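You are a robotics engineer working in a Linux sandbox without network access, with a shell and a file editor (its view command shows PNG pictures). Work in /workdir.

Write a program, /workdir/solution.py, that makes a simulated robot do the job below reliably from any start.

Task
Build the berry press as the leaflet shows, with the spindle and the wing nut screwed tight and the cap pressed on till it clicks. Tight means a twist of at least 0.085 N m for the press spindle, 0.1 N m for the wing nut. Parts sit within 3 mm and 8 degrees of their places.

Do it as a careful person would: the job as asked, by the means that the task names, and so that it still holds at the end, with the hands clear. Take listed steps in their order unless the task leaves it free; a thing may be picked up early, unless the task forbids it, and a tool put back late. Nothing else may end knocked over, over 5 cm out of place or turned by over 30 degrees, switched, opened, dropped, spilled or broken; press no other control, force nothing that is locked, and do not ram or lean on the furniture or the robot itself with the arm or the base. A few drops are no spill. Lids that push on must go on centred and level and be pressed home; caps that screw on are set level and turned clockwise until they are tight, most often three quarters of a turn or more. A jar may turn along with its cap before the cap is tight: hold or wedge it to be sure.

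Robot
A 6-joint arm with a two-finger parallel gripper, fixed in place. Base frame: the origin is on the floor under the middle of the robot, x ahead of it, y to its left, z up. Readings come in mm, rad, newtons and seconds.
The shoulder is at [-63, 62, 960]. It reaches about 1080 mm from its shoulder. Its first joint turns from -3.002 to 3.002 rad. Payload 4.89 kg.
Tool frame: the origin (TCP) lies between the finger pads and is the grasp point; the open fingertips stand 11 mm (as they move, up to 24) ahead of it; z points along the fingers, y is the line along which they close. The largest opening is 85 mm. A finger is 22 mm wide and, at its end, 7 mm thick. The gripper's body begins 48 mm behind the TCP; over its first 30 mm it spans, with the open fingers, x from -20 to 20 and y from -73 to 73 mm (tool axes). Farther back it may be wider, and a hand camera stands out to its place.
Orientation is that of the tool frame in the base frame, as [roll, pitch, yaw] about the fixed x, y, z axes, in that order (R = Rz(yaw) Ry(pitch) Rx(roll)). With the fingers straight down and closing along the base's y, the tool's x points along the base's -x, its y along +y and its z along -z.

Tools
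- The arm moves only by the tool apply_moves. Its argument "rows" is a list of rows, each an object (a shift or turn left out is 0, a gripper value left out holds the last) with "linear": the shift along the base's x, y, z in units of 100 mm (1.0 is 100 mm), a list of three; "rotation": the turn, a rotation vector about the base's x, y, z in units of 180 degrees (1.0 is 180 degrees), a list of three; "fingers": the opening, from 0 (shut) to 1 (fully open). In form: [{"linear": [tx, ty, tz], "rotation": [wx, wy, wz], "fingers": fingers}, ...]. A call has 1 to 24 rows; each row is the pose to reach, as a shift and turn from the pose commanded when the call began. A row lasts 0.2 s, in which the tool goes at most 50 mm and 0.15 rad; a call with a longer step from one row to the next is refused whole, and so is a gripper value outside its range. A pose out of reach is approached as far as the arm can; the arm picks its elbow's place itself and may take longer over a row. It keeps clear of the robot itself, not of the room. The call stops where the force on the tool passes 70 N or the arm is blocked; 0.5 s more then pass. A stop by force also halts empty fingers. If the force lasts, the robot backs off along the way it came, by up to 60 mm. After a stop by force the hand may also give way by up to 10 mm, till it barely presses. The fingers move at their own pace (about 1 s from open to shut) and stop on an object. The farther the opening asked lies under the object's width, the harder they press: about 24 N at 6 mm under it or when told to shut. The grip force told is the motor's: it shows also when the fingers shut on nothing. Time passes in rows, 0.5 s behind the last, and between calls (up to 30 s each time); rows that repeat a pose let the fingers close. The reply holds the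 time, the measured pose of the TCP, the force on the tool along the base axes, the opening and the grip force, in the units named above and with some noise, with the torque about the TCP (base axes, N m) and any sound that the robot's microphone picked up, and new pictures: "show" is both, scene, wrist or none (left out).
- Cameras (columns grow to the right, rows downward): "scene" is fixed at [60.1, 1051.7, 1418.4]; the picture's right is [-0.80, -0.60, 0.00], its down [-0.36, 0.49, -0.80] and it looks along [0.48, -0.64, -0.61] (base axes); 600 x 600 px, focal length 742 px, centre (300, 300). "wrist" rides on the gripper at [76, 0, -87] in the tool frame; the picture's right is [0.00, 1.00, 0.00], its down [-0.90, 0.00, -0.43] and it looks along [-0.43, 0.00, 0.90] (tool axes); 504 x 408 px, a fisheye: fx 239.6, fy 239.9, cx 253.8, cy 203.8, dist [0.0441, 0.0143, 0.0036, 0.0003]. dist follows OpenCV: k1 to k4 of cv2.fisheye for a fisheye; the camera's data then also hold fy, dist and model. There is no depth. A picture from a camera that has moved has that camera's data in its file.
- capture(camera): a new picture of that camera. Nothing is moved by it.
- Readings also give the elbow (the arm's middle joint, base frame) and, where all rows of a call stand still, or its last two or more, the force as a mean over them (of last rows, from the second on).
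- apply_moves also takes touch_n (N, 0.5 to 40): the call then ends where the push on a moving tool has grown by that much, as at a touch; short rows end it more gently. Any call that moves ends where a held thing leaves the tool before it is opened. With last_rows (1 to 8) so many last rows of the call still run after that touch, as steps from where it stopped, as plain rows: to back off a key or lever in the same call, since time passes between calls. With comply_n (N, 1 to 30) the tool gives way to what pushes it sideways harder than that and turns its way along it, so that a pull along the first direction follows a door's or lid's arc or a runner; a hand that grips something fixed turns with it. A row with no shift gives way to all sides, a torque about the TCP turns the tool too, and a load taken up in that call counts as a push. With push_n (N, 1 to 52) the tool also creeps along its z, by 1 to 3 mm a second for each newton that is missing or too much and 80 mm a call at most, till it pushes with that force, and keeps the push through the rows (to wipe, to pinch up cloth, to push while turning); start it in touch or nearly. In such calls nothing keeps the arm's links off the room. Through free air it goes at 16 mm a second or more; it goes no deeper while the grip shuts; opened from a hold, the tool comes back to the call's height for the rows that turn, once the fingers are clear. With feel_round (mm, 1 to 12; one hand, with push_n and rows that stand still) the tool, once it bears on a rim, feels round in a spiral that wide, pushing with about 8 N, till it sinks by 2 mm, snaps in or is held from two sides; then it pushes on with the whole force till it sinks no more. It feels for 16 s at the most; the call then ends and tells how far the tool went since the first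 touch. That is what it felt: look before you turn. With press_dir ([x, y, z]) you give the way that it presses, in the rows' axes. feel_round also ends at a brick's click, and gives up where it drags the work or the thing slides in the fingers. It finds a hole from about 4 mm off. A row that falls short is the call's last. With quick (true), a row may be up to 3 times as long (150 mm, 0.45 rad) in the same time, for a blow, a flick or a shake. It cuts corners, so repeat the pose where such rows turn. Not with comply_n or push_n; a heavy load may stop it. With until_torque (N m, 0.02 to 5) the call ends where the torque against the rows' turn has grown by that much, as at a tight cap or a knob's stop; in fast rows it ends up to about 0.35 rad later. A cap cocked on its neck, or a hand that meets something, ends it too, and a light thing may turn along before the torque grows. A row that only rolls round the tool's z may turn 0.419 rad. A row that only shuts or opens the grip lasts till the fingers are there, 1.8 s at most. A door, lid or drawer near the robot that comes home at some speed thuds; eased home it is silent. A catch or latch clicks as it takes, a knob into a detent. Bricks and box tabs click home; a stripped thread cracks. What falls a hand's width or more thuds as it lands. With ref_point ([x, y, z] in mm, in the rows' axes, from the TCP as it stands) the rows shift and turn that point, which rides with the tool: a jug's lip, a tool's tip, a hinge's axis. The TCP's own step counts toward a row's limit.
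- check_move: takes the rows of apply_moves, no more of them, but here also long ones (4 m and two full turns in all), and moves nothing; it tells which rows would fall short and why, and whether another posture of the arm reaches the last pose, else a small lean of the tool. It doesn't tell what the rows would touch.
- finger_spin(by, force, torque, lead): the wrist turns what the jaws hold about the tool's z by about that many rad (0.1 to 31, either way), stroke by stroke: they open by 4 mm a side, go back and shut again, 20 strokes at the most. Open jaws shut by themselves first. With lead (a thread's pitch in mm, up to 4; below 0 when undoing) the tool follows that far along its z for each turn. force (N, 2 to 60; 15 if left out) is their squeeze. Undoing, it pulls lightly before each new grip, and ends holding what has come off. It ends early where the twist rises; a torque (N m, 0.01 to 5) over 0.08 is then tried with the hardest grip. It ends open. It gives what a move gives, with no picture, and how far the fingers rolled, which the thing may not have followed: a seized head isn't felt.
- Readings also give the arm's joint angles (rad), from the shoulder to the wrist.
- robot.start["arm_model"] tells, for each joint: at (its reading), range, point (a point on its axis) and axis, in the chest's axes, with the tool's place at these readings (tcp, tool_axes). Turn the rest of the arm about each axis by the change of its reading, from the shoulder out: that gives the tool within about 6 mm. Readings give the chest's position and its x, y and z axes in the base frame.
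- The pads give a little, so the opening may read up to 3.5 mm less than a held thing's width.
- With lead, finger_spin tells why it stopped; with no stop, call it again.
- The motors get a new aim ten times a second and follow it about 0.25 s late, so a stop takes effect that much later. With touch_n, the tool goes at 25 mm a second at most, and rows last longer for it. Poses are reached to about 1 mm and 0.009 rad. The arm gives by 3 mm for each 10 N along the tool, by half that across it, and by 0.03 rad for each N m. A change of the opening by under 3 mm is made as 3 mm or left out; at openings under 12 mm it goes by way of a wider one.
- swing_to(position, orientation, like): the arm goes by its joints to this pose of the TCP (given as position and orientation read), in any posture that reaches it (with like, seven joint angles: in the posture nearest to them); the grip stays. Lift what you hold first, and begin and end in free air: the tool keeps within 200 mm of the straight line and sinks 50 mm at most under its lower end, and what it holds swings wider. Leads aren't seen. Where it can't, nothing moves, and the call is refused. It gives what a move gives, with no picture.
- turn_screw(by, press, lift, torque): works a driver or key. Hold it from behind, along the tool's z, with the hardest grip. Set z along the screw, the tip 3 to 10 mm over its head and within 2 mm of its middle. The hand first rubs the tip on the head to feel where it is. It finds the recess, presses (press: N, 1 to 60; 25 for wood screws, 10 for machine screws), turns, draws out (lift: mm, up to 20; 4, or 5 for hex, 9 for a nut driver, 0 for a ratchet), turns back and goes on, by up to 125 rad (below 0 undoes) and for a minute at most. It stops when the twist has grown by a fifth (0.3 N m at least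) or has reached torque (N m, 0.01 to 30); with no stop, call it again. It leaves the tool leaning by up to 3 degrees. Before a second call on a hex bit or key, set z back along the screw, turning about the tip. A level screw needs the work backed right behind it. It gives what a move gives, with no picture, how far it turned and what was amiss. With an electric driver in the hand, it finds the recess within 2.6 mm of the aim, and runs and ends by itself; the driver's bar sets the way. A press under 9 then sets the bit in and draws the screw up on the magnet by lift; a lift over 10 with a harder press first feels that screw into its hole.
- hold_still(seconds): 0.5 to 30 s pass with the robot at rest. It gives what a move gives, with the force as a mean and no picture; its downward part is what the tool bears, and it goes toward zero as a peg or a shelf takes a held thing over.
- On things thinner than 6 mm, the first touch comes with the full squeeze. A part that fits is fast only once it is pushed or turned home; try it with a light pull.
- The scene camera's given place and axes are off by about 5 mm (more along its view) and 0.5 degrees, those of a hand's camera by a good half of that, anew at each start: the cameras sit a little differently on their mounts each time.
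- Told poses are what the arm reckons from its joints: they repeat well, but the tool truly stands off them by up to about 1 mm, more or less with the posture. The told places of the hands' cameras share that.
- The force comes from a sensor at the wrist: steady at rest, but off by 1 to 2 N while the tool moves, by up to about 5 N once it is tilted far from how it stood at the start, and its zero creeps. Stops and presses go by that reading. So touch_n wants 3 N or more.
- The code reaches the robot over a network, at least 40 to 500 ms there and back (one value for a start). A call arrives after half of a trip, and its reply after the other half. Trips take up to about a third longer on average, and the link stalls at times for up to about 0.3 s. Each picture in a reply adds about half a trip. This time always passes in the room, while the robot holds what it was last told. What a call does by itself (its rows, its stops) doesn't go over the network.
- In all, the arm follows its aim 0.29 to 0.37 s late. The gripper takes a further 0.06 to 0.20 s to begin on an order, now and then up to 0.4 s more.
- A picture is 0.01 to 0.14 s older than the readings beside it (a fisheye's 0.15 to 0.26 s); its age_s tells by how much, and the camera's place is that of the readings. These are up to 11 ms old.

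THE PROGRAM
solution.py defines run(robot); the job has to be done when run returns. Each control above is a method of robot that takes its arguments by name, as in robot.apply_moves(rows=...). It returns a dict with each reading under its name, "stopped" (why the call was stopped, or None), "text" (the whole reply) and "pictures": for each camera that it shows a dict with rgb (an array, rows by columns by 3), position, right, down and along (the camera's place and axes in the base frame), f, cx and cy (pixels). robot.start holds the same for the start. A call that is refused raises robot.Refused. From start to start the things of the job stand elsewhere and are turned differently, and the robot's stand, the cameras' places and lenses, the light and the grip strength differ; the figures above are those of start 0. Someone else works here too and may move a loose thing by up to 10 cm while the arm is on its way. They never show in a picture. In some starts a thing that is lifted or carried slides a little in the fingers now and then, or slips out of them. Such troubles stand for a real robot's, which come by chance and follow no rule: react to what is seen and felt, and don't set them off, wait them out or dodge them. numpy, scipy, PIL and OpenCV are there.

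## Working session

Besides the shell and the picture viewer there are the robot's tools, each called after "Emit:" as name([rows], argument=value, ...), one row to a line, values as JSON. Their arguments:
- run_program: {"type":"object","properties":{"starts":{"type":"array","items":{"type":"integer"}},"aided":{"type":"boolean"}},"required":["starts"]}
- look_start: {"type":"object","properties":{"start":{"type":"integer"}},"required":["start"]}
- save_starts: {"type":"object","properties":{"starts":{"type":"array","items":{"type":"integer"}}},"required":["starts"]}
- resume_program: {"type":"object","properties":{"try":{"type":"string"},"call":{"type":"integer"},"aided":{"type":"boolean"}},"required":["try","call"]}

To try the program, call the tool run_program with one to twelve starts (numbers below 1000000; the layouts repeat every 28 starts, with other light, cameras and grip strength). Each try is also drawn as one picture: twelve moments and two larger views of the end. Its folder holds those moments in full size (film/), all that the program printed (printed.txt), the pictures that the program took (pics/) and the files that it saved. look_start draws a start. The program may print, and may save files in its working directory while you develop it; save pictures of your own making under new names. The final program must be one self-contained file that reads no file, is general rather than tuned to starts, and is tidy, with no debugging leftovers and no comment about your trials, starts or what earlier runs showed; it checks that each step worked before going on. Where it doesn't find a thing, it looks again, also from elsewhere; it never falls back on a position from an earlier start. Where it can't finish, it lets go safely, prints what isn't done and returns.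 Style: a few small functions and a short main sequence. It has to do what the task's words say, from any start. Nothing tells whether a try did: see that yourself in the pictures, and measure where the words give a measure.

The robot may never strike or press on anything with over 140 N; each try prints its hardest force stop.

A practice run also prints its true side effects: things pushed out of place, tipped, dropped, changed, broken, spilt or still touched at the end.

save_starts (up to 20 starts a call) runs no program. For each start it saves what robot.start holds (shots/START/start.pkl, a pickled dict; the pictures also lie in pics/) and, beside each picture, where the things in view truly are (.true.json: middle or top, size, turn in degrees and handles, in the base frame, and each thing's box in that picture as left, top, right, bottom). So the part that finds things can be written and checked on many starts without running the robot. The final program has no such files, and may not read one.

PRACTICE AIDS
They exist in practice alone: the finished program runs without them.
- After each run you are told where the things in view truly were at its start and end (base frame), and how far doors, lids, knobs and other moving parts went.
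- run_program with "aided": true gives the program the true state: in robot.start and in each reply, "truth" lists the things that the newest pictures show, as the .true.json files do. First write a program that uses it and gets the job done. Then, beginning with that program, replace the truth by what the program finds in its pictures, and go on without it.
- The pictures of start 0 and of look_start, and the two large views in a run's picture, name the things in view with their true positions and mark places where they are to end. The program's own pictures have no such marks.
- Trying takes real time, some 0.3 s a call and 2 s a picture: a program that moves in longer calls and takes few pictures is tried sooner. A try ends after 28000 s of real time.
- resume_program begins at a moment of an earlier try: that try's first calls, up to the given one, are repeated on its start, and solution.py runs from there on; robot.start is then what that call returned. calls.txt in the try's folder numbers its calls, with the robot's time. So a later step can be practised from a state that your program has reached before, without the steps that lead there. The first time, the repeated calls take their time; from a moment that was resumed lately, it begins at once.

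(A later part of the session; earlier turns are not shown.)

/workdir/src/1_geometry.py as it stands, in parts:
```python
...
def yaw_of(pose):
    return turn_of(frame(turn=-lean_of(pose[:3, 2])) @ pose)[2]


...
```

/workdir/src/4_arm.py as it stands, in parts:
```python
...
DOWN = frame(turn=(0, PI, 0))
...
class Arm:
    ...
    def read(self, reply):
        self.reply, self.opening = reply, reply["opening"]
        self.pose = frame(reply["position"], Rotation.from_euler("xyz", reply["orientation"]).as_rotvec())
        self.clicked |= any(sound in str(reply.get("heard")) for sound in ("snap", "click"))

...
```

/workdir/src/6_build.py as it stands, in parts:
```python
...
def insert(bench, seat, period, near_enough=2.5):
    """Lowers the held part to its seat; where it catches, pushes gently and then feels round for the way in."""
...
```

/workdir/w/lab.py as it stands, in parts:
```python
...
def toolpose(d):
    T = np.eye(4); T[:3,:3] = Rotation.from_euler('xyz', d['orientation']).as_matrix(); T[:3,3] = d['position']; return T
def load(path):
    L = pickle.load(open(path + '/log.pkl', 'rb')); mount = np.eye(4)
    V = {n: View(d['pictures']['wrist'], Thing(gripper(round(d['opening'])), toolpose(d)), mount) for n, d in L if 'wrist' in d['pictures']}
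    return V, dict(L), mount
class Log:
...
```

Emit:
run_program(starts=[0,3,22], aided=true)

```text
start 0: the program ran to its end; ended at 1032 s after 484 calls; force stops 0; side effects: none; picture: runs/018_start0/film.png
truly, at the start (base frame, mm): iron press pan middle [494.0, 429.0, 769.0], turned 26.0 degrees; oak stave middle [413.0, 750.0, 785.0], turned 1.0 degrees; oak stave middle [414.0, 705.0, 785.0], turned 1.0 degrees; oak stave middle [414.0, 660.0, 785.0], turned 1.0 degrees; oak stave middle [415.0, 615.0, 785.0], turned 1.0 degrees; oak stave middle [416.0, 570.0, 785.0], turned 1.0 degrees; oak stave middle [473.0, 751.0, 785.0], turned 1.0 degrees; oak stave middle [474.0, 706.0, 785.0], turned 1.0 degrees; oak stave middle [474.0, 661.0, 785.0], turned 1.0 degrees; oak stave middle [475.0, 616.0, 785.0], turned 1.0 degrees; oak stave middle [476.0, 571.0, 785.0], turned 1.0 degrees; steel hoop middle [584.0, 663.0, 757.0], turned -89.0 degrees; pressing plate middle [602.0, 163.0, 783.0], turned -89.0 degrees; pressing block middle [496.0, 256.0, 757.0], turned -89.0 degrees; pressing block middle [394.0, 250.0, 757.0], turned -7.0 degrees; thrust washer middle [604.0, 58.0, 754.0], turned -32.0 degrees
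truly, at the end (base frame, mm): iron press pan middle [494.0, 430.0, 769.0], turned 26.0 degrees; oak stave middle [483.0, 487.0, 809.0], turned 8.0 degrees; oak stave middle [467.0, 396.0, 809.0], turned -28.0 degrees; oak stave middle [513.0, 481.0, 809.0], turned -28.0 degrees; oak stave middle [446.0, 418.0, 809.0], turned 116.0 degrees; oak stave middle [538.0, 431.0, 809.0], turned 80.0 degrees; oak stave middle [534.0, 459.0, 809.0], turned 116.0 degrees; oak stave middle [442.0, 447.0, 809.0], turned 80.0 degrees; oak stave middle [524.0, 404.0, 809.0], turned 44.0 degrees; oak stave middle [456.0, 473.0, 809.0], turned 44.0 degrees; oak stave middle [496.0, 391.0, 809.0], turned 8.0 degrees; steel hoop middle [491.0, 440.0, 835.0], turned 26.0 degrees; pressing plate middle [490.0, 439.0, 817.0], turned -63.0 degrees; pressing block middle [489.0, 439.0, 857.0], turned -154.0 degrees; pressing block middle [489.0, 439.0, 871.0], turned 116.0 degrees; thrust washer middle [490.0, 439.0, 882.0], turned 10.0 degrees
749.9] yaw -134.4 tilt 0.0 s 0.52 d[-0.5 -0.1  0. ] r[0. 0. 0.] [0.66, 0.62]
[ 836.2 c375]   grip w 27.5 yaw -14 lean 0 gap 2.8
[ 839.5 c377]   stayed washer True d[-0.2  0.   0. ] r[0. 0. 0.] s 0.61
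[ 841.9 c378]   feel 0.5  [0.2 0.1] F [0.0, -0.2, 0.7] o 41.2
[ 848.5 c382]   load d[-0.  0.  1.] r[-0.  0.  0.] o 27.2 TRUE [ 0.2 -0.4 -0.9] tilt 0 (nom 0)
[ 848.5 c382]   stayed pan True d[0.7 0.6 0. ] r[0.  0.  0.1] s 0.35
[ 853.7 c384]   feel 3.2 touch [ 0.5 -0.4] F [0.1, 0.2, 2.0] o 27.2
[ 861.3 c390]   SITS washer True d[ 0.4  0.2 -0.7] r[-0.2  0.   0. ] s 0.62
[ 867.7 c394] measure True 0.42 wing nut [384.1 107.4 750. ] yaw 92.2 tilt 0.0 s 0.39 d[-0.  -0.8  0. ] r[ 0.   0.  -2.9] [0.41, 0.42]
[ 867.7 c394]   grip w 26 yaw -88 lean 0 gap 3.2
[ 872.7 c396]   stayed wing nut True d[-0.5 -0.2  0. ] r[ 0.   0.  -0.8] s 0.46
[ 875.5 c397]   feel 0.0  [-0.4 -0.1] F [0.0, 0.0, 1.4] o 40.9
[ 886.5 c402]   load d[ 0. -0.  1.] r[-0. -0. -0.] o 25.9 
[ 886.5 c402]   stayed pan True d[0.3 0.6 0. ] r[ 0.   0.  -0.2] s 0.31
[ 890.5 c404]   feel 7.9 touch [ 0.8 -0.2] F [-0.4, -1.3, 0.4] o 25.9
[ 892.8 c405]    call apply_moves {'push_n': 10, 'press_dir': [0, 0, -1]} stopped: None heard: None [490.1, 438.7, 921.0] F [0.4, -3.7, 10.3] T [-0.04, 0.11, 0.03] o 25.9 []
[ 898.3 c406]    call apply_moves {'push_n': 5} stopped: None heard: None [489.3, 438.9, 920.1] F [3.0, -1.4, 1.9] T [0.05, 0.05, 0.04] o 25.9 []
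[1025.4 c478]    call apply_moves {'until_torque': 0.16} stopped: stopped in row 4: the torque grew by the amount asked; the commanded pose is now the measured one heard: None [489.6, 439.0, 912.0] F [1.0, -0.4, 0.6] T [0.02, 0.11, -0.01] o 25.2 []
[1026.3 c479]    call apply_moves {'until_torque': 0.16} stopped: stopped in row 2: the torque grew by the amount asked; the commanded pose is now the measured one heard: None [489.6, 439.0, 911.9] F [0.6, 0.4, 0.8] T [-0.05, 0.11, -0.16] o 25.9 []
[1027.5 c480]    call apply_moves {'until_torque': 0.16} stopped: stopped in row 3: the torque grew by the amount asked; the commanded pose is now the measured one heard: None [489.7, 439.0, 911.9] F [0.0, 0.5, 1.2] T [-0.09, -0.01, -0.06] o 25.6 []
[1028.4 c481]    call apply_moves {'until_torque': 0.16} stopped: stopped in row 2: the torque grew by the amount asked; the commanded pose is now the measured one heard: None [489.8, 439.0, 912.0] F [1.5, -0.7, 0.9] T [0.08, 0.21, -0.06] o 25.6 []
Stopped: the wing nut binds. Not done: wing nut, cap.
[1032.2 c484] cpu 51 views 135

start 3: the program ran to its end; ended at 1164 s after 467 calls; force stops 0; side effects: none; picture: runs/018_start3/film.png
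truly, at the start (base frame, mm): iron press pan middle [533.0, 615.0, 769.0], turned -90.0 degrees; oak stave middle [375.0, 900.0, 785.0], turned 0.0 degrees; oak stave middle [375.0, 855.0, 785.0], turned 0.0 degrees; oak stave middle [375.0, 810.0, 785.0], turned 0.0 degrees; oak stave middle [375.0, 765.0, 785.0], turned 0.0 degrees; oak stave middle [375.0, 720.0, 785.0], turned 0.0 degrees; oak stave middle [435.0, 900.0, 785.0], turned 0.0 degrees; oak stave middle [435.0, 855.0, 785.0], turned 0.0 degrees; oak stave middle [435.0, 810.0, 785.0], turned 0.0 degrees; oak stave middle [435.0, 765.0, 785.0], turned 0.0 degrees; oak stave middle [435.0, 720.0, 785.0], turned 0.0 degrees; steel hoop middle [545.0, 810.0, 757.0], turned -90.0 degrees; pressing plate middle [555.0, 310.0, 783.0], turned -90.0 degrees; pressing block middle [450.0, 405.0, 757.0], turned -90.0 degrees; pressing block middle [340.0, 422.0, 757.0], turned -24.0 degrees; thrust washer middle [525.0, 192.0, 750.0], turned -121.0 degrees
truly, at the end (base frame, mm): iron press pan middle [533.0, 615.0, 769.0], turned -90.0 degrees; oak stave middle [589.0, 600.0, 809.0], turned -108.0 degrees; oak stave middle [515.0, 654.0, 809.0], turned 36.0 degrees; oak stave middle [572.0, 576.0, 809.0], turned 36.0 degrees; oak stave middle [543.0, 663.0, 809.0], turned 0.0 degrees; oak stave middle [515.0, 576.0, 809.0], turned -36.0 degrees; oak stave middle [544.0, 566.0, 809.0], turned 180.0 degrees; oak stave middle [572.0, 654.0, 809.0], turned -36.0 degrees; oak stave middle [497.0, 600.0, 809.0], turned 108.0 degrees; oak stave middle [590.0, 629.0, 809.0], turned 108.0 degrees; oak stave middle [497.0, 630.0, 809.0], turned 72.0 degrees; steel hoop middle [544.0, 614.0, 835.0], turned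 90.0 degrees; pressing plate middle [543.0, 615.0, 817.0], turned -90.0 degrees; pressing block middle [544.0, 615.0, 857.0], turned -90.0 degrees; pressing block middle [543.0, 615.0, 871.0], turned 0.0 degrees; thrust washer middle [544.0, 615.0, 882.0], turned -177.0 degrees
] F [-0.2, -0.7, -0.2] o 28.1
[ 935.4 c356]   SITS block True d[ 0.3  0.1 -1. ] r[ 0.2  0.2 -0.3] s 0.43
[ 942.9 c360] measure True 0.21 washer [526.4 193.3 745.6] yaw 1.9 tilt 26.5 s 0.43 d[-1.2  0.8  5.6] r[21.3 20.2 88.1] [0.47, 0.44]
[ 942.9 c360]   grip w 27.5 yaw 64 lean 12 gap 5.8
[ 948.3 c362]   stayed washer True d[-0.2  0.6  0. ] r[ 0. -0.  0.] s 0.58
[ 951.2 c363]   feel 0.1  [ 0.2 -0.6] F [0.2, -0.6, -0.3] o 41.2
[ 959.1 c367]   load d[ 0.4 -0.   0.9] r[-0.  0. -0.] o 28.1 TRUE [ 1.1 -0.6 -0.9] tilt 1 (nom 0)
[ 959.1 c367]   stayed pan True d[ 0.6 -0.2  0. ] r[0.  0.  0.2] s 0.33
[ 965.2 c369]   feel 2.2  [ 0.2 -0.4] F [-0.2, -0.7, 3.9] o 28.1
[ 975.9 c375]   SITS washer True d[ 0.6  0.7 -1.3] r[-0.3 -0.2  0. ] s 0.45
[ 983.5 c379] measure True 0.52 wing nut [359.7 237.  750. ] yaw 85.0 tilt 0.0 s 0.50 d[-0.1 -0.8  0. ] r[ 0.  0. -3.] [0.52, 0.5]
[ 983.5 c379]   grip w 26 yaw 85 lean 0 gap 3.2
[ 988.3 c381]   stayed wing nut True d[0.5 0.7 0. ] r[ 0.   0.  -0.2] s 0.50
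[ 991.5 c382]   feel -0.1  [ 0.3 -0.2] F [-0.2, -0.8, -0.6] o 40.5
[ 999.6 c386]   load d[ 0.1 -0.   0. ] r[ 0.  -0.6  0. ] o 26.0 
[ 999.6 c386]   stayed pan True d[0.3 0.1 0. ] r[0.  0.  0.2] s 0.35
[1004.6 c388]   feel 2.5 touch [-0.5 -0.1] F [-1.0, -0.9, -0.4] o 26.0
[1010.4 c389]    call apply_moves {'push_n': 5} stopped: None heard: None [543.5, 615.4, 919.7] F [-3.9, -2.5, 3.6] T [0.1, -0.04, 0.0] o 26.0 []
[1155.2 c461]    call apply_moves {'until_torque': 0.16} stopped: stopped in row 5: the torque grew by the amount asked; the commanded pose is now the measured one heard: None [543.6, 615.2, 911.0] F [-0.8, -1.6, -0.1] T [0.16, -0.05, -0.19] o 26.0 []
[1156.5 c462]    call apply_moves {'until_torque': 0.16} stopped: stopped in row 3: the torque grew by the amount asked; the commanded pose is now the measured one heard: None [543.7, 615.4, 911.0] F [0.2, -0.7, -0.2] T [0.23, 0.0, -0.23] o 25.3 []
[1157.7 c463]    call apply_moves {'until_torque': 0.16} stopped: stopped in row 2: the torque grew by the amount asked; the commanded pose is now the measured one heard: None [543.7, 615.4, 911.0] F [-1.2, 0.4, -0.4] T [-0.02, -0.14, -0.26] o 25.3 []
[1158.8 c464]    call apply_moves {'until_torque': 0.16} stopped: stopped in row 2: the torque grew by the amount asked; the commanded pose is now the measured one heard: None [543.8, 615.4, 911.0] F [0.2, -1.0, 0.1] T [0.2, 0.04, -0.25] o 25.3 []
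Stopped: the wing nut binds. Not done: wing nut, cap.
[1163.4 c467] cpu 68 views 129

start 22: the program ran to its end; ended at 906 s after 392 calls; force stops 0; side effects: none; picture: runs/018_start22/film.png
truly, at the start (base frame, mm): iron press pan middle [362.0, 542.0, 769.0], turned 13.0 degrees; oak stave middle [325.0, 850.0, 785.0], turned 0.0 degrees; oak stave middle [325.0, 805.0, 785.0], turned 0.0 degrees; oak stave middle [325.0, 760.0, 785.0], turned 0.0 degrees; oak stave middle [325.0, 715.0, 785.0], turned 0.0 degrees; oak stave middle [325.0, 670.0, 785.0], turned 0.0 degrees; oak stave middle [385.0, 850.0, 785.0], turned 0.0 degrees; oak stave middle [385.0, 805.0, 785.0], turned 0.0 degrees; oak stave middle [385.0, 760.0, 785.0], turned 0.0 degrees; oak stave middle [385.0, 715.0, 785.0], turned 0.0 degrees; oak stave middle [385.0, 670.0, 785.0], turned 0.0 degrees; steel hoop middle [495.0, 760.0, 757.0], turned -90.0 degrees; pressing plate middle [505.0, 260.0, 783.0], turned -90.0 degrees; pressing block middle [400.0, 355.0, 757.0], turned -90.0 degrees; pressing block middle [300.0, 369.0, 757.0], turned 1.0 degrees; thrust washer middle [425.0, 95.0, 744.0], turned -87.0 degrees
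truly, at the end (base frame, mm): iron press pan middle [362.0, 542.0, 769.0], turned 13.0 degrees; oak stave middle [364.0, 600.0, 809.0], turned -4.0 degrees; oak stave middle [328.0, 516.0, 809.0], turned 139.0 degrees; oak stave middle [392.0, 589.0, 809.0], turned 139.0 degrees; oak stave middle [313.0, 542.0, 809.0], turned 103.0 degrees; oak stave middle [404.0, 534.0, 809.0], turned 67.0 degrees; oak stave middle [407.0, 563.0, 809.0], turned -77.0 degrees; oak stave middle [316.0, 571.0, 809.0], turned 67.0 degrees; oak stave middle [385.0, 511.0, 809.0], turned 31.0 degrees; oak stave middle [335.0, 594.0, 809.0], turned 31.0 degrees; oak stave middle [356.0, 504.0, 809.0], turned -5.0 degrees; steel hoop middle [362.0, 553.0, 835.0], turned 13.0 degrees; pressing plate middle [360.0, 552.0, 817.0], turned -77.0 degrees; pressing block middle [360.0, 552.0, 857.0], turned -167.0 degrees; pressing block middle [360.0, 553.0, 871.0], turned 103.0 degrees; thrust washer middle [425.0, 95.0, 744.0], turned -87.0 degrees
True d[-0.2 -0.1  0. ] r[ 0.   0.  -0.3] s 0.50
[ 803.8 c328]   feel -0.2  [0.5 0.6] F [0.1, -1.0, 1.1] o 42.0
[ 811.1 c332]   load d[-0.1  0.   0.5] r[0.  0.6 0. ] o 28.1 TRUE [-0.4 -0.3  0.1] tilt 0 (nom 0)
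[ 811.1 c332]   stayed pan True d[0.  0.2 0. ] r[ 0.  0. -0.] s 0.35
[ 814.9 c334]   feel 39.9 touch [-0.2 -0.2] F [-0.2, -1.2, -0.2] o 28.1
[ 817.3 c335]    call apply_moves {'push_n': 10, 'press_dir': [0, 0, -1]} stopped: None heard: None [359.3, 552.6, 900.4] F [0.4, -1.4, 0.8] T [0.23, 0.05, 0.02] o 28.1 []
[ 819.0 c336]   feel 2.8 touch [0.2 0.2] F [-0.2, -0.6, 0.9] o 28.1
[ 828.0 c342]   SITS block True d[0.7 0.1 0.6] r[-0.3  0.   0.1] s 0.38
[ 834.5 c346] measure True 0.13 washer [370.9  92.7 741.5] yaw 45.4 tilt 43.8 s 0.26 d[ 6.5 -1.1 -5.5] r[ 0.2 -6.2  1.2] [0.29, 0.2]
[ 834.5 c346]   grip w 27.5 yaw -45 lean 21 gap 1.9
[ 838.7 c348]   stayed washer False d[ 0.4 -5.7  0. ] r[-0.  0. -0.] s 0.23
Trying again: the washer has moved.
[ 847.5 c354] measure True 0.14 washer [371.1  92.4 740.8] yaw 44.6 tilt 42.8 s 0.26 d[-0.1 -0.8 -0.2] r[-1.1 -1.9 -0. ] [0.24, 0.24]
[ 847.5 c354]   grip w 27.5 yaw -46 lean 20 gap 0.7
[ 851.5 c356]   stayed washer False d[ 1.2 -6.   0. ] r[ 0.  0. -0.] s 0.24
Trying again: the washer has moved.
[ 859.7 c362] measure True 0.15 washer [374.2  90.1 744.2] yaw -132.7 tilt 62.6 s 0.26 d[ 0.9 -0.4  5. ] r[   1.8 -137.7 -105.9] [0.25, 0.24]
[ 859.7 c362]   grip w 27.5 yaw -42 lean 40 gap -1.0
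Trying again: the arm stopped on its way (None).
[ 871.3 c369] measure True 0.14 washer [370.9  91.9 741.4] yaw 44.9 tilt 40.8 s 0.26 d[ 0.9 -4.2  2. ] r[ -0.8 135.6 108.5] [0.24, 0.19]
[ 871.3 c369]   grip w 27.5 yaw -46 lean 18 gap 1.5
[ 875.3 c371]   stayed washer False d[ 1.8 -4.9  0. ] r[-0.  0.  0.] s 0.20
Trying again: the washer has moved.
[ 883.6 c377] measure True 0.14 washer [371.   92.3 741.6] yaw 43.8 tilt 42.2 s 0.26 d[0.3 0.3 0. ] r[ 1.  -3.2  0. ] [0.24, 0.23]
[ 883.6 c377]   grip w 27.5 yaw -48 lean 20 gap 0.2
[ 887.6 c379]   stayed washer False d[-3.7 -5.6 -0. ] r[-0.  0.  0.] s 0.24
Trying again: the washer has moved.
[ 895.5 c385] measure True 0.15 washer [370.9  92.4 741.3] yaw 41.9 tilt 43.4 s 0.26 d[-0.  -0.2 -0.4] r[ 1.5  2.1 -2.8] [0.24, 0.26]
[ 895.5 c385]   grip w 27.5 yaw -49 lean 21 gap 1.2
[ 899.6 c387]   stayed washer False d[ 1.4 -5.   0. ] r[-0. -0.  0.] s 0.19
Trying again: the washer has moved.
Stopped: the washer could not be fitted. Not done: washer, wing nut, cap.
[ 905.9 c392] cpu 47 views 124
```

```bash
cd /workdir && head -30 runs/018_start22/printed.txt | cut -c1-220; python3 - <<'E'
import sys; sys.path.insert(0,'w')
exec(open('w/lab.py').read())
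for r in ('018_start0','018_start3'):
    L=Log(r)
    for c in sorted(L.calls)[-32:]:
        _,_,ctl,k,y=L.calls[c]
        p=toolpose(y)
        print(c,ctl,k,y['time'],y['position'],'yaw %.1f'%np.degrees(yaw_of(p@DOWN)),'F',y['wrist_force'],'T',y['torque'],y['opening'],y['grip_force'],(y['stopped'] or '')[:20])
E
```

```text
[  58.6 c33] stock board [425.4 519.8 740. ] yaw -0.0 tilt 0.0 s 0.38 | pan [359.7 552.5 750.1] yaw 13.0 tilt 0.0 s 0.56 mount [-1.1 -0.1  6.1] [-0.4  0.4 -0.4]
[  58.6 c33]    staves 0.38 0.36 0.34 0.32 0.31 0.31 0.29 0.28 0.26 0.24
[  58.6 c33]    hoop [494.8 760.8 750.1] yaw 89.9 tilt 0.0 s 0.54
[  58.6 c33]    spindle [509.8 380.  750.1] yaw 0.0 tilt 0.0 s 0.37
[  58.6 c33]    plate [504.7 260.4 749.7] yaw -0.0 tilt 0.0 s 0.71
[  58.6 c33]    block [300.3 368.9 749.9] yaw 1.0 tilt 0.0 s 0.53
[  58.6 c33]    block [400.4 355.2 750. ] yaw 90.0 tilt 0.0 s 0.50
[  58.6 c33]    wing nut [306.1 138.6 745. ] yaw 109.8 tilt 11.1 s 0.49
[  58.6 c33]    cap [422.6  98.4 739.9] yaw -0.0 tilt 8.4 s 0.42
[  58.6 c33]    washer [369.   86.1 746.6] yaw 46.6 tilt 43.6 s 0.26
[  94.6 c38] measure True 0.37 stave [384.  850.9 750.3] yaw 0.2 tilt 0.0 s 0.24 d[-0.3  0.   0.4] r[ 0.   0.  -0.8] [0.38, 0.33]
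[  94.6 c38]   grip w 22 yaw 90 lean 11 gap 10.0
[  98.2 c40]   stayed stave True d[-0.2  0.1  0. ] r[ 0.   0.  -0.2] s 0.60
[ 100.7 c41]   feel 0.0  [-0.  0.] F [-0.7, -0.3, 0.4] o 36.7
[ 108.6 c45]   load d[ 0.   0.2 -1. ] r[-0.  0. -0.] o 22.1 TRUE [ 1.3 -0.4  0.4] tilt 0 (nom 0)
[ 108.6 c45]   stayed pan True d[0.1 0.2 0. ] r[0. 0. 0.] s 0.61
[ 112.6 c47]   feel 0.9  [ 0.2 -0.7] F [0.1, -1.5, 4.0] o 22.1
[ 121.1 c53]   SITS stave True d[ 0.4 -0.5 -0.6] r[-0.4 -0.   0. ] s 0.36
[ 126.8 c57] measure True 0.30 stave [324.5 850.9 750.1] yaw -0.1 tilt 0.0 s 0.28 d[0.  0.2 0.2] r[ 0.   0.  -0.7] [0.22, 0.29]
[ 126.8 c57]   grip w 9 yaw -0 lean 11 gap 10.0
[ 131.2 c59]   stayed stave True d[ 0.4 -0.4  0. ] r[0.  0.  0.2] s 0.41
[ 133.9 c60]   feel 0.1  [-0.1 -0.4] F [0.1, -0.8, 1.0] o 23.3
[ 140.0 c64]   load d[ 0.6 -0.   0.5] r[ 0.  -0.6 -0. ] o 8.9 TRUE [ 0.3  0.4 -0.2] tilt 0 (nom 0)
[ 140.0 c64]   stayed pan True d[-0.2  0.1  0. ] r[ 0.   0.  -0.1] s 0.46
[ 147.1 c66]   feel 2.2 touch [-0.1  0.1] F [-0.7, -0.3, 1.0] o 8.9
[ 156.7 c72]   SITS stave True d[ 0.5 -0.8 -0.4] r[-0.1  0.2  0. ] s 0.34
[ 162.0 c76] measure True 0.34 stave [384.2 805.9 750.1] yaw 179.6 tilt 0.0 s 0.34 d[0.2 0.1 0.2] r[ 0.  0. -0.] [0.31, 0.37]
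[ 162.0 c76]   grip w 9 yaw -0 lean 0 gap 10.0
[ 166.4 c78]   stayed stave True d[-0.6  0.3  0. ] r[0.  0.  0.7] s 0.24
[ 169.1 c79]   feel 0.3  [-0.1 -0.1] F [-0.3, -1.3, 1.5] o 23.5
453 apply_moves {} 981.8 [489.2, 439.5, 914.9] yaw 123.1 F [-1.2, -1.1, 1.0] T [-0.01, 0.1, 0.03] 25.6 23.5 
454 apply_moves {'until_torque': 0.16} 984.5 [490.1, 438.2, 914.0] yaw -57.2 F [1.1, -3.6, 3.3] T [0.01, 0.0, 0.04] 25.6 23.3 
455 apply_moves {} 986.3 [490.1, 438.1, 914.0] yaw -57.4 F [0.3, -0.2, 0.7] T [0.03, 0.05, 0.03] 40.0 0.1 
456 apply_moves {} 987.4 [489.2, 438.9, 943.3] yaw -56.3 F [0.7, -0.4, 0.6] T [0.08, 0.11, 0.02] 40.0 0.0 
457 apply_moves {} 990.1 [490.3, 439.3, 943.3] yaw 123.2 F [0.4, 0.4, 0.9] T [-0.06, 0.06, 0.02] 40.0 0.1 
458 apply_moves {} 991.3 [489.1, 438.6, 913.2] yaw 123.2 F [0.3, -0.6, 0.6] T [0.09, 0.05, 0.02] 40.0 0.0 
459 apply_moves {} 992.8 [489.4, 438.9, 913.4] yaw 123.2 F [0.9, 0.0, 1.1] T [0.06, 0.02, 0.03] 25.6 23.5 
460 apply_moves {'until_torque': 0.16} 995.5 [490.1, 438.7, 912.6] yaw -57.3 F [1.6, -2.0, 1.6] T [-0.14, 0.02, 0.05] 25.6 23.8 
461 apply_moves {} 996.9 [489.3, 439.4, 912.7] yaw -56.8 F [0.0, 0.0, 1.3] T [0.01, 0.01, 0.03] 40.0 0.0 
462 apply_moves {} 998.0 [489.2, 439.3, 943.4] yaw -56.8 F [0.3, -0.2, 0.5] T [0.04, 0.06, 0.02] 40.0 0.1 
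463 apply_moves {} 1000.7 [489.4, 439.3, 943.1] yaw 123.3 F [1.1, 0.1, 1.0] T [0.0, 0.17, 0.03] 40.0 0.2 
464 apply_moves {} 1001.9 [490.1, 438.6, 912.9] yaw 123.2 F [0.3, -0.7, 0.9] T [0.11, 0.06, 0.03] 40.0 0.0 
465 apply_moves {} 1003.2 [490.1, 438.7, 913.2] yaw 123.2 F [0.2, -1.4, 1.5] T [0.15, 0.08, 0.04] 25.6 23.5 
466 apply_moves {'until_torque': 0.16} 1005.9 [489.8, 438.7, 912.4] yaw -57.1 F [0.7, 0.2, 1.2] T [0.01, 0.05, 0.01] 25.6 23.4 
467 apply_moves {} 1007.2 [489.8, 438.7, 912.4] yaw -57.1 F [0.2, 0.0, 1.1] T [0.0, 0.04, 0.03] 40.0 0.1 
468 apply_moves {} 1008.4 [488.7, 439.2, 941.7] yaw -57.1 F [0.4, 0.0, 0.1] T [0.0, 0.08, 0.02] 40.0 0.0 
469 apply_moves {} 1011.1 [490.0, 439.3, 942.2] yaw 123.2 F [0.4, -0.4, 0.6] T [0.05, 0.07, 0.03] 40.0 0.1 
470 apply_moves {} 1012.2 [489.5, 439.1, 911.9] yaw 123.1 F [-0.4, 0.1, 2.0] T [-0.01, -0.04, 0.03] 40.0 0.0 
471 apply_moves {} 1013.6 [489.5, 439.1, 912.0] yaw 123.1 F [-0.3, 0.1, 1.6] T [0.0, -0.03, 0.04] 25.6 23.8 
472 apply_moves {'until_torque': 0.16} 1016.3 [490.2, 438.1, 911.4] yaw -57.2 F [2.7, -2.2, 0.1] T [-0.13, -0.05, 0.08] 25.6 23.4 
473 apply_moves {} 1017.6 [489.3, 439.1, 911.3] yaw -57.3 F [0.7, 0.0, 0.9] T [0.0, 0.11, 0.03] 40.0 0.0 
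474 apply_moves {} 1018.8 [489.5, 438.8, 941.8] yaw -56.7 F [-0.3, 0.1, 0.7] T [-0.02, -0.03, 0.03] 40.0 0.0 
475 apply_moves {} 1021.5 [489.2, 438.7, 941.7] yaw 123.1 F [0.4, 0.1, 1.7] T [-0.02, 0.08, 0.02] 40.0 0.1 
476 apply_moves {} 1022.6 [489.1, 438.8, 912.3] yaw 123.0 F [0.0, 0.2, 1.8] T [-0.01, 0.03, 0.03] 40.0 0.1 
477 apply_moves {} 1024.0 [489.4, 439.0, 912.3] yaw 123.0 F [-1.5, -1.5, 2.0] T [-0.02, 0.14, 0.03] 25.6 24.1 
478 apply_moves {'until_torque': 0.16} 1025.4 [489.6, 439.0, 912.0] yaw 77.1 F [1.0, -0.4, 0.6] T [0.02, 0.11, -0.01] 25.2 23.5 stopped in row 4: th
479 apply_moves {'until_torque': 0.16} 1026.3 [489.6, 439.0, 911.9] yaw 74.7 F [0.6, 0.4, 0.8] T [-0.05, 0.11, -0.16] 25.9 23.5 stopped in row 2: th
480 apply_moves {'until_torque': 0.16} 1027.5 [489.7, 439.0, 911.9] yaw 54.6 F [0.0, 0.5, 1.2] T [-0.09, -0.01, -0.06] 25.6 23.9 stopped in row 3: th
481 apply_moves {'until_torque': 0.16} 1028.4 [489.8, 439.0, 912.0] yaw 51.6 F [1.5, -0.7, 0.9] T [0.08, 0.21, -0.06] 25.6 24.0 stopped in row 2: th
482 apply_moves {} 1029.8 [489.8, 439.0, 912.0] yaw 52.5 F [0.3, 0.0, 1.1] T [0.0, 0.07, 0.02] 40.3 0.2 
483 apply_moves {} 1031.1 [490.0, 439.0, 951.9] yaw 52.5 F [0.2, 0.0, 0.2] T [0.02, 0.05, 0.02] 40.3 0.0 
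484 apply_moves {} 1032.2 [490.1, 439.1, 951.9] yaw 52.5 F [0.1, 0.0, 0.2] T [0.01, 0.03, 0.01] 40.3 0.1 
436 apply_moves {} 1105.3 [543.8, 615.1, 914.4] yaw 132.0 F [1.2, 1.1, -0.2] T [0.06, -0.05, 0.0] 26.0 31.7 
437 apply_moves {'until_torque': 0.16} 1108.3 [543.5, 615.3, 913.7] yaw -48.1 F [-2.5, 1.6, 0.6] T [0.1, -0.1, 0.0] 26.0 31.7 
438 apply_moves {} 1109.9 [543.8, 615.0, 913.4] yaw -47.8 F [-0.5, -0.6, -0.6] T [0.11, -0.05, -0.01] 40.0 0.0 
439 apply_moves {} 1111.3 [544.1, 615.4, 942.9] yaw -47.8 F [-0.1, -0.1, -1.0] T [0.05, -0.02, -0.04] 40.0 0.2 
440 apply_moves {} 1114.3 [543.9, 615.4, 943.1] yaw 132.1 F [-0.1, -0.5, -1.0] T [0.09, -0.01, -0.04] 40.0 0.1 
441 apply_moves {} 1115.7 [544.6, 614.7, 913.7] yaw 132.1 F [-0.3, -0.7, -0.2] T [0.12, -0.04, -0.02] 40.0 0.0 
442 apply_moves {} 1117.3 [544.4, 614.5, 913.8] yaw 132.1 F [-1.2, -1.2, 0.1] T [0.04, 0.01, -0.01] 26.0 31.7 
443 apply_moves {'until_torque': 0.16} 1120.6 [543.1, 616.1, 912.9] yaw -48.3 F [-1.3, 1.3, -0.7] T [0.11, 0.05, 0.0] 26.0 31.7 
444 apply_moves {} 1122.2 [543.7, 615.2, 912.9] yaw -48.3 F [-0.1, -0.8, -0.8] T [0.14, 0.0, -0.02] 40.0 0.1 
445 apply_moves {} 1123.6 [544.2, 615.1, 942.3] yaw -47.8 F [-0.1, -0.4, -0.6] T [0.07, 0.01, -0.02] 40.0 0.1 
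446 apply_moves {} 1126.6 [544.3, 615.1, 942.5] yaw 131.8 F [-0.4, -0.3, -0.8] T [0.07, -0.04, -0.01] 40.0 0.1 
447 apply_moves {} 1128.0 [544.4, 615.0, 912.9] yaw 131.8 F [-0.2, -0.2, -0.3] T [0.06, 0.0, 0.0] 40.0 0.1 
448 apply_moves {} 1129.6 [544.3, 614.9, 913.0] yaw 132.3 F [-0.5, -0.8, 0.2] T [0.08, 0.03, -0.01] 26.0 32.5 
449 apply_moves {'until_torque': 0.16} 1132.6 [543.5, 615.5, 912.4] yaw -48.5 F [-1.6, 1.1, 0.9] T [0.12, 0.08, 0.01] 26.0 31.9 
450 apply_moves {} 1134.2 [544.2, 614.9, 911.4] yaw -48.0 F [-0.1, -0.9, -0.5] T [0.15, 0.01, 0.0] 40.0 0.1 
451 apply_moves {} 1135.6 [543.9, 614.9, 942.3] yaw -48.0 F [-0.3, -0.2, -0.5] T [0.04, -0.05, -0.02] 40.0 0.0 
452 apply_moves {} 1138.6 [543.8, 614.6, 941.5] yaw 132.1 F [-0.5, -1.5, -0.5] T [0.25, -0.05, -0.02] 40.0 0.1 
453 apply_moves {} 1140.0 [544.4, 615.4, 911.9] yaw 132.0 F [-0.3, -1.3, 0.3] T [0.22, -0.02, 0.01] 40.0 0.1 
454 apply_moves {} 1141.6 [544.1, 615.2, 912.0] yaw 132.0 F [-1.7, -3.1, 0.3] T [0.24, 0.03, -0.01] 26.0 32.0 
455 apply_moves {'until_torque': 0.16} 1144.6 [543.8, 615.5, 911.1] yaw -48.0 F [-0.1, -1.2, -0.4] T [0.3, -0.12, 0.02] 26.0 32.2 
456 apply_moves {} 1146.2 [543.8, 615.5, 911.1] yaw -48.1 F [0.2, -0.9, -0.2] T [0.16, 0.04, -0.01] 40.0 0.0 
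457 apply_moves {} 1147.5 [544.5, 614.9, 941.7] yaw -48.1 F [-0.6, -0.5, -0.8] T [0.09, -0.07, -0.03] 40.0 0.1 
458 apply_moves {} 1150.5 [544.5, 615.0, 941.5] yaw 132.3 F [0.1, -0.4, -0.9] T [0.09, 0.02, -0.04] 40.0 0.0 
459 apply_moves {} 1151.9 [543.5, 615.5, 911.1] yaw 132.2 F [-0.5, -1.0, -0.3] T [0.18, -0.05, -0.02] 40.0 0.0 
460 apply_moves {} 1153.5 [543.5, 615.4, 911.2] yaw 132.2 F [-0.5, -1.1, 0.0] T [0.15, -0.02, 0.0] 26.0 32.1 
461 apply_moves {'until_torque': 0.16} 1155.2 [543.6, 615.2, 911.0] yaw 81.3 F [-0.8, -1.6, -0.1] T [0.16, -0.05, -0.19] 26.0 31.8 stopped in row 5: th
462 apply_moves {'until_torque': 0.16} 1156.5 [543.7, 615.4, 911.0] yaw 62.0 F [0.2, -0.7, -0.2] T [0.23, 0.0, -0.23] 25.3 31.7 stopped in row 3: th
463 apply_moves {'until_torque': 0.16} 1157.7 [543.7, 615.4, 911.0] yaw 61.8 F [-1.2, 0.4, -0.4] T [-0.02, -0.14, -0.26] 25.3 31.7 stopped in row 2: th
464 apply_moves {'until_torque': 0.16} 1158.8 [543.8, 615.4, 911.0] yaw 60.5 F [0.2, -1.0, 0.1] T [0.2, 0.04, -0.25] 25.3 31.4 stopped in row 2: th
465 apply_moves {} 1160.4 [543.8, 615.4, 911.0] yaw 62.3 F [-0.6, -0.9, -0.3] T [0.15, -0.09, -0.01] 39.6 0.0 
466 apply_moves {} 1162.0 [543.9, 615.4, 951.0] yaw 62.3 F [-0.6, -1.1, -0.9] T [0.19, -0.06, -0.01] 39.6 0.2 
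467 apply_moves {} 1163.4 [543.9, 615.4, 950.8] yaw 62.3 F [-0.4, -0.9, -0.8] T [0.16, -0.03, -0.01] 39.6 0.1 
```

View /workdir/runs/018_start22/film.png

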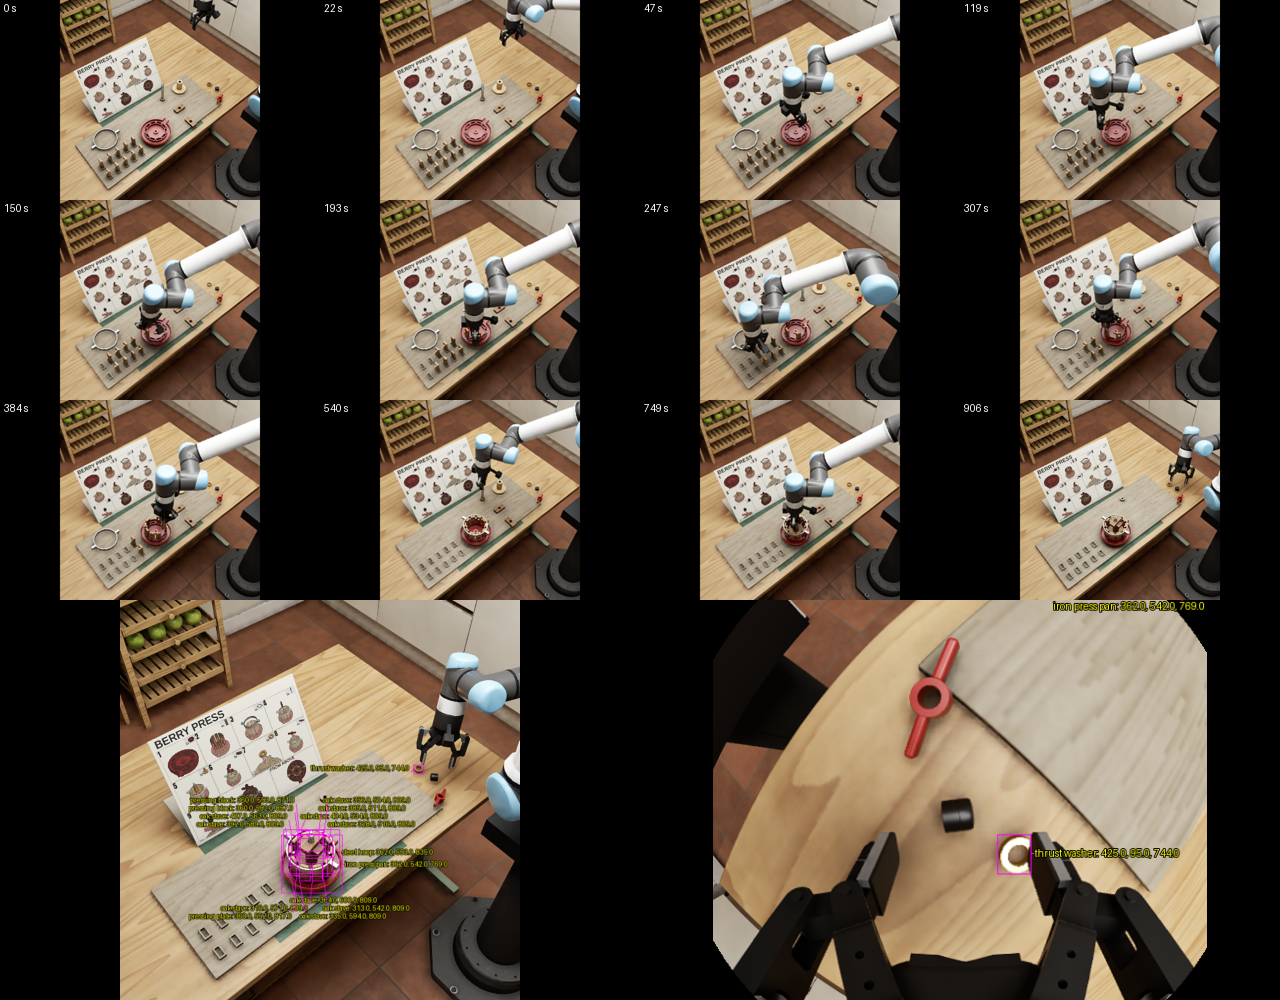

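```bash
cd /workdir && ls shots | tr '\n' ' '; ls shots/0 shots/0/pics; python3 - <<'E'
import pickle, json, glob, numpy as np, cv2
ims=[]
for s in range(28):
    d=pickle.load(open(f'shots/{s}/start.pkl','rb')); p=d['pictures']['scene']
    tr=json.load(open(glob.glob(f'shots/{s}/pics/*scene*.true.json')[0]))
    tr=tr if isinstance(tr,list) else tr.get('things',tr)
    w=[t for t in tr if 'washer' in t['name']]
    pl=[t for t in tr if 'plate' in t['name']][0]
    bl=[t for t in tr if 'block' in t['name']]
    c=np.array(pl['centre'],float)+(-110,-110*np.sign(1),0); c[2]=750
    pan=[t for t in tr if 'pan' in t['name']][0]
    if pl['centre'][1]>pan['centre'][1]: c[1]+=220
    q=c-p['position']; R=np.array([p['right'],p['down'],p['along']]); q=R@q
    u,v=p['f']*q[0]/q[2]+p['cx'],p['f']*q[1]/q[2]+p['cy']
    k=2.2
    A=np.array([[k,0,110-u*k+20],[0,k,110-v*k]])
    im=cv2.warpAffine(p['rgb'][:,:,::-1],A,(260,220),flags=cv2.INTER_CUBIC)
    cv2.putText(im,str(s),(3,18),0,0.6,(0,255,255),2); ims.append(im)
cv2.imwrite('w/a.png',np.vstack([np.hstack(ims[i:i+7]) for i in range(0,28,7)]))
E
```

```text
0 1 10 11 12 13 14 15 16 17 18 19 2 20 21 22 23 24 25 26 27 3 4 5 6 7 8 9 shots/0:
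pics
start.pkl

shots/0/pics:
000_scene.json
000_scene.png
000_scene.true.json
000_wrist.json
000_wrist.png
000_wrist.true.json
```

View /workdir/w/a.png

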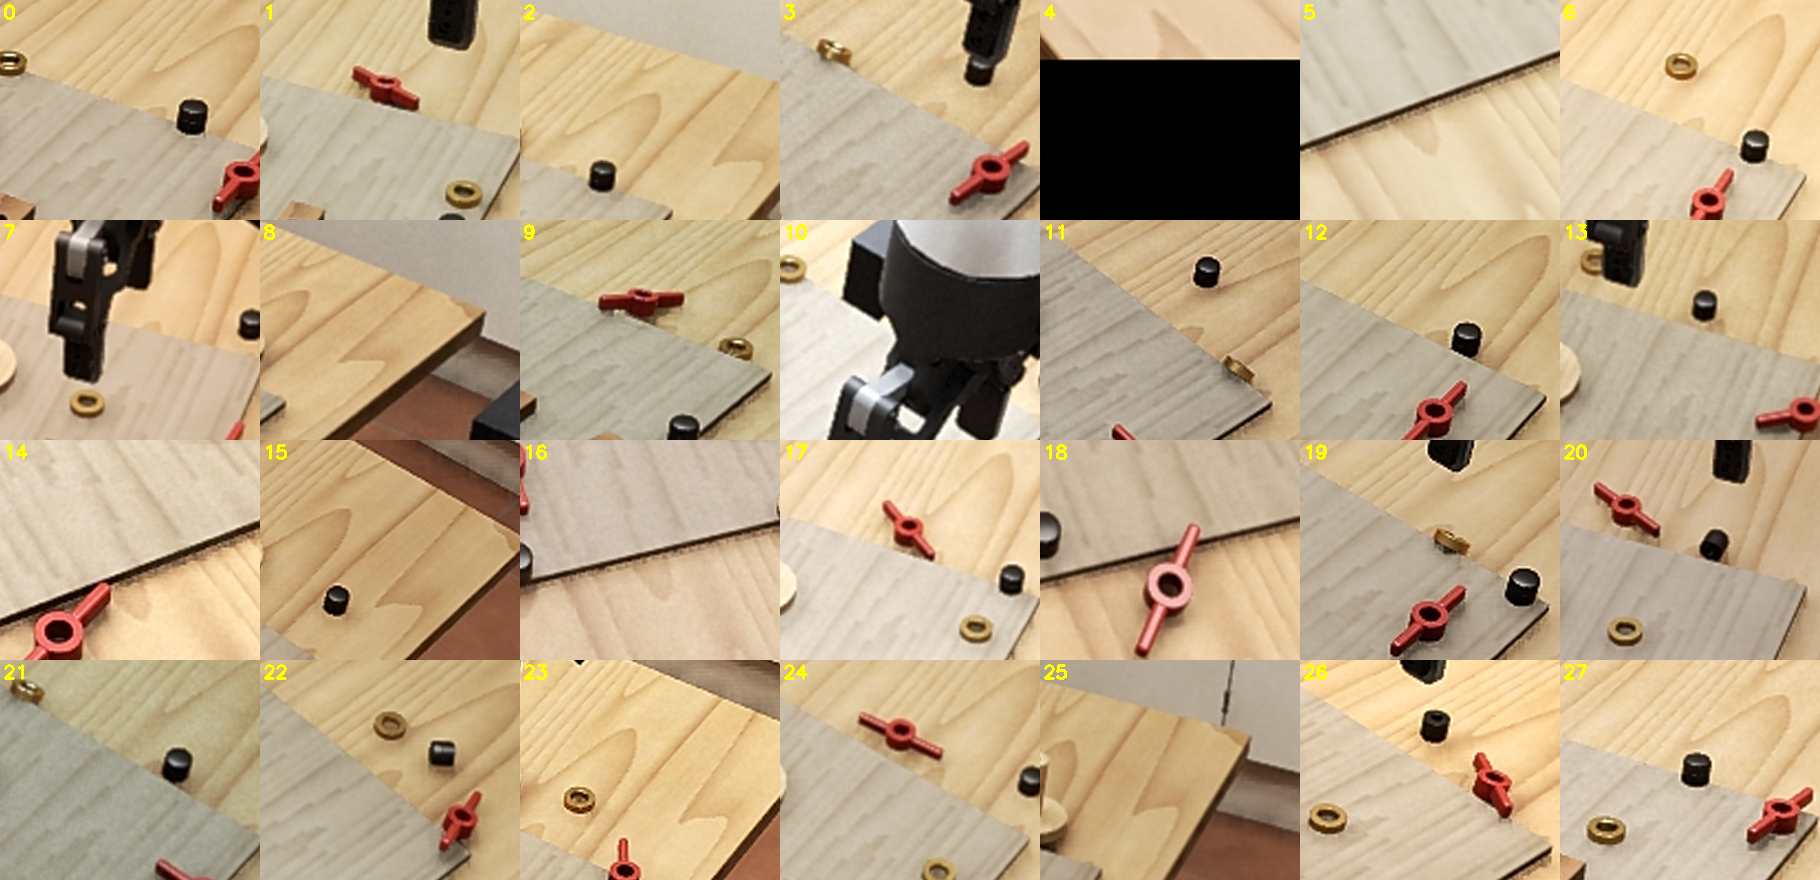

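```bash
cd /workdir && python3 - <<'E'
import pickle, json, glob, numpy as np, cv2
ims=[]
for s in range(28):
    d=pickle.load(open(f'shots/{s}/start.pkl','rb')); p=d['pictures']['scene']
    tr=json.load(open(glob.glob(f'shots/{s}/pics/*scene*.true.json')[0]))
    tr=tr if isinstance(tr,list) else tr.get('things',tr)
    pl=np.array([t for t in tr if 'plate' in t['name']][0]['centre'])
    R=np.array([p['right'],p['down'],p['along']])
    g=cv2.GaussianBlur(p['rgb'].max(2).astype(np.float32),(0,0),1.0)
    best=None
    for x in np.arange(pl[0]-330,pl[0]+80,3):
        for y in np.arange(pl[1]-260,pl[1]+260,3):
            q=R@(np.array([x,y,755])-p['position']); u,v=p['f']*q[0]/q[2]+p['cx'],p['f']*q[1]/q[2]+p['cy']
            r=p['f']*22/q[2]
            if not (r<u<599-r and r<v<599-r): continue
            a=np.arange(12)*np.pi/6
            ring=g[(v+r*np.sin(a)).astype(int),(u+r*np.cos(a)).astype(int)]; inn=g[(v+r*.3*np.sin(a)).astype(int),(u+r*.3*np.cos(a)).astype(int)]
            sc=np.sort(ring)[2]-2*inn.mean()
            if best is None or sc>best[0]: best=(sc,u,v,x,y)
    _,u,v,x,y=best; k=6
    A=np.array([[k,0,110-u*k],[0,k,110-v*k]])
    im=cv2.warpAffine((255*(p['rgb'][:,:,::-1]/255.)**0.6).astype(np.uint8),A,(220,220),flags=cv2.INTER_LANCZOS4)
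    cv2.putText(im,f'{s} {x:.0f},{y:.0f}',(3,18),0,0.6,(255,0,0),2); ims.append(im)
cv2.imwrite('w/a.png',np.vstack([np.hstack(ims[i:i+7]) for i in range(0,28,7)]))
E
```

```text
(no output)
```

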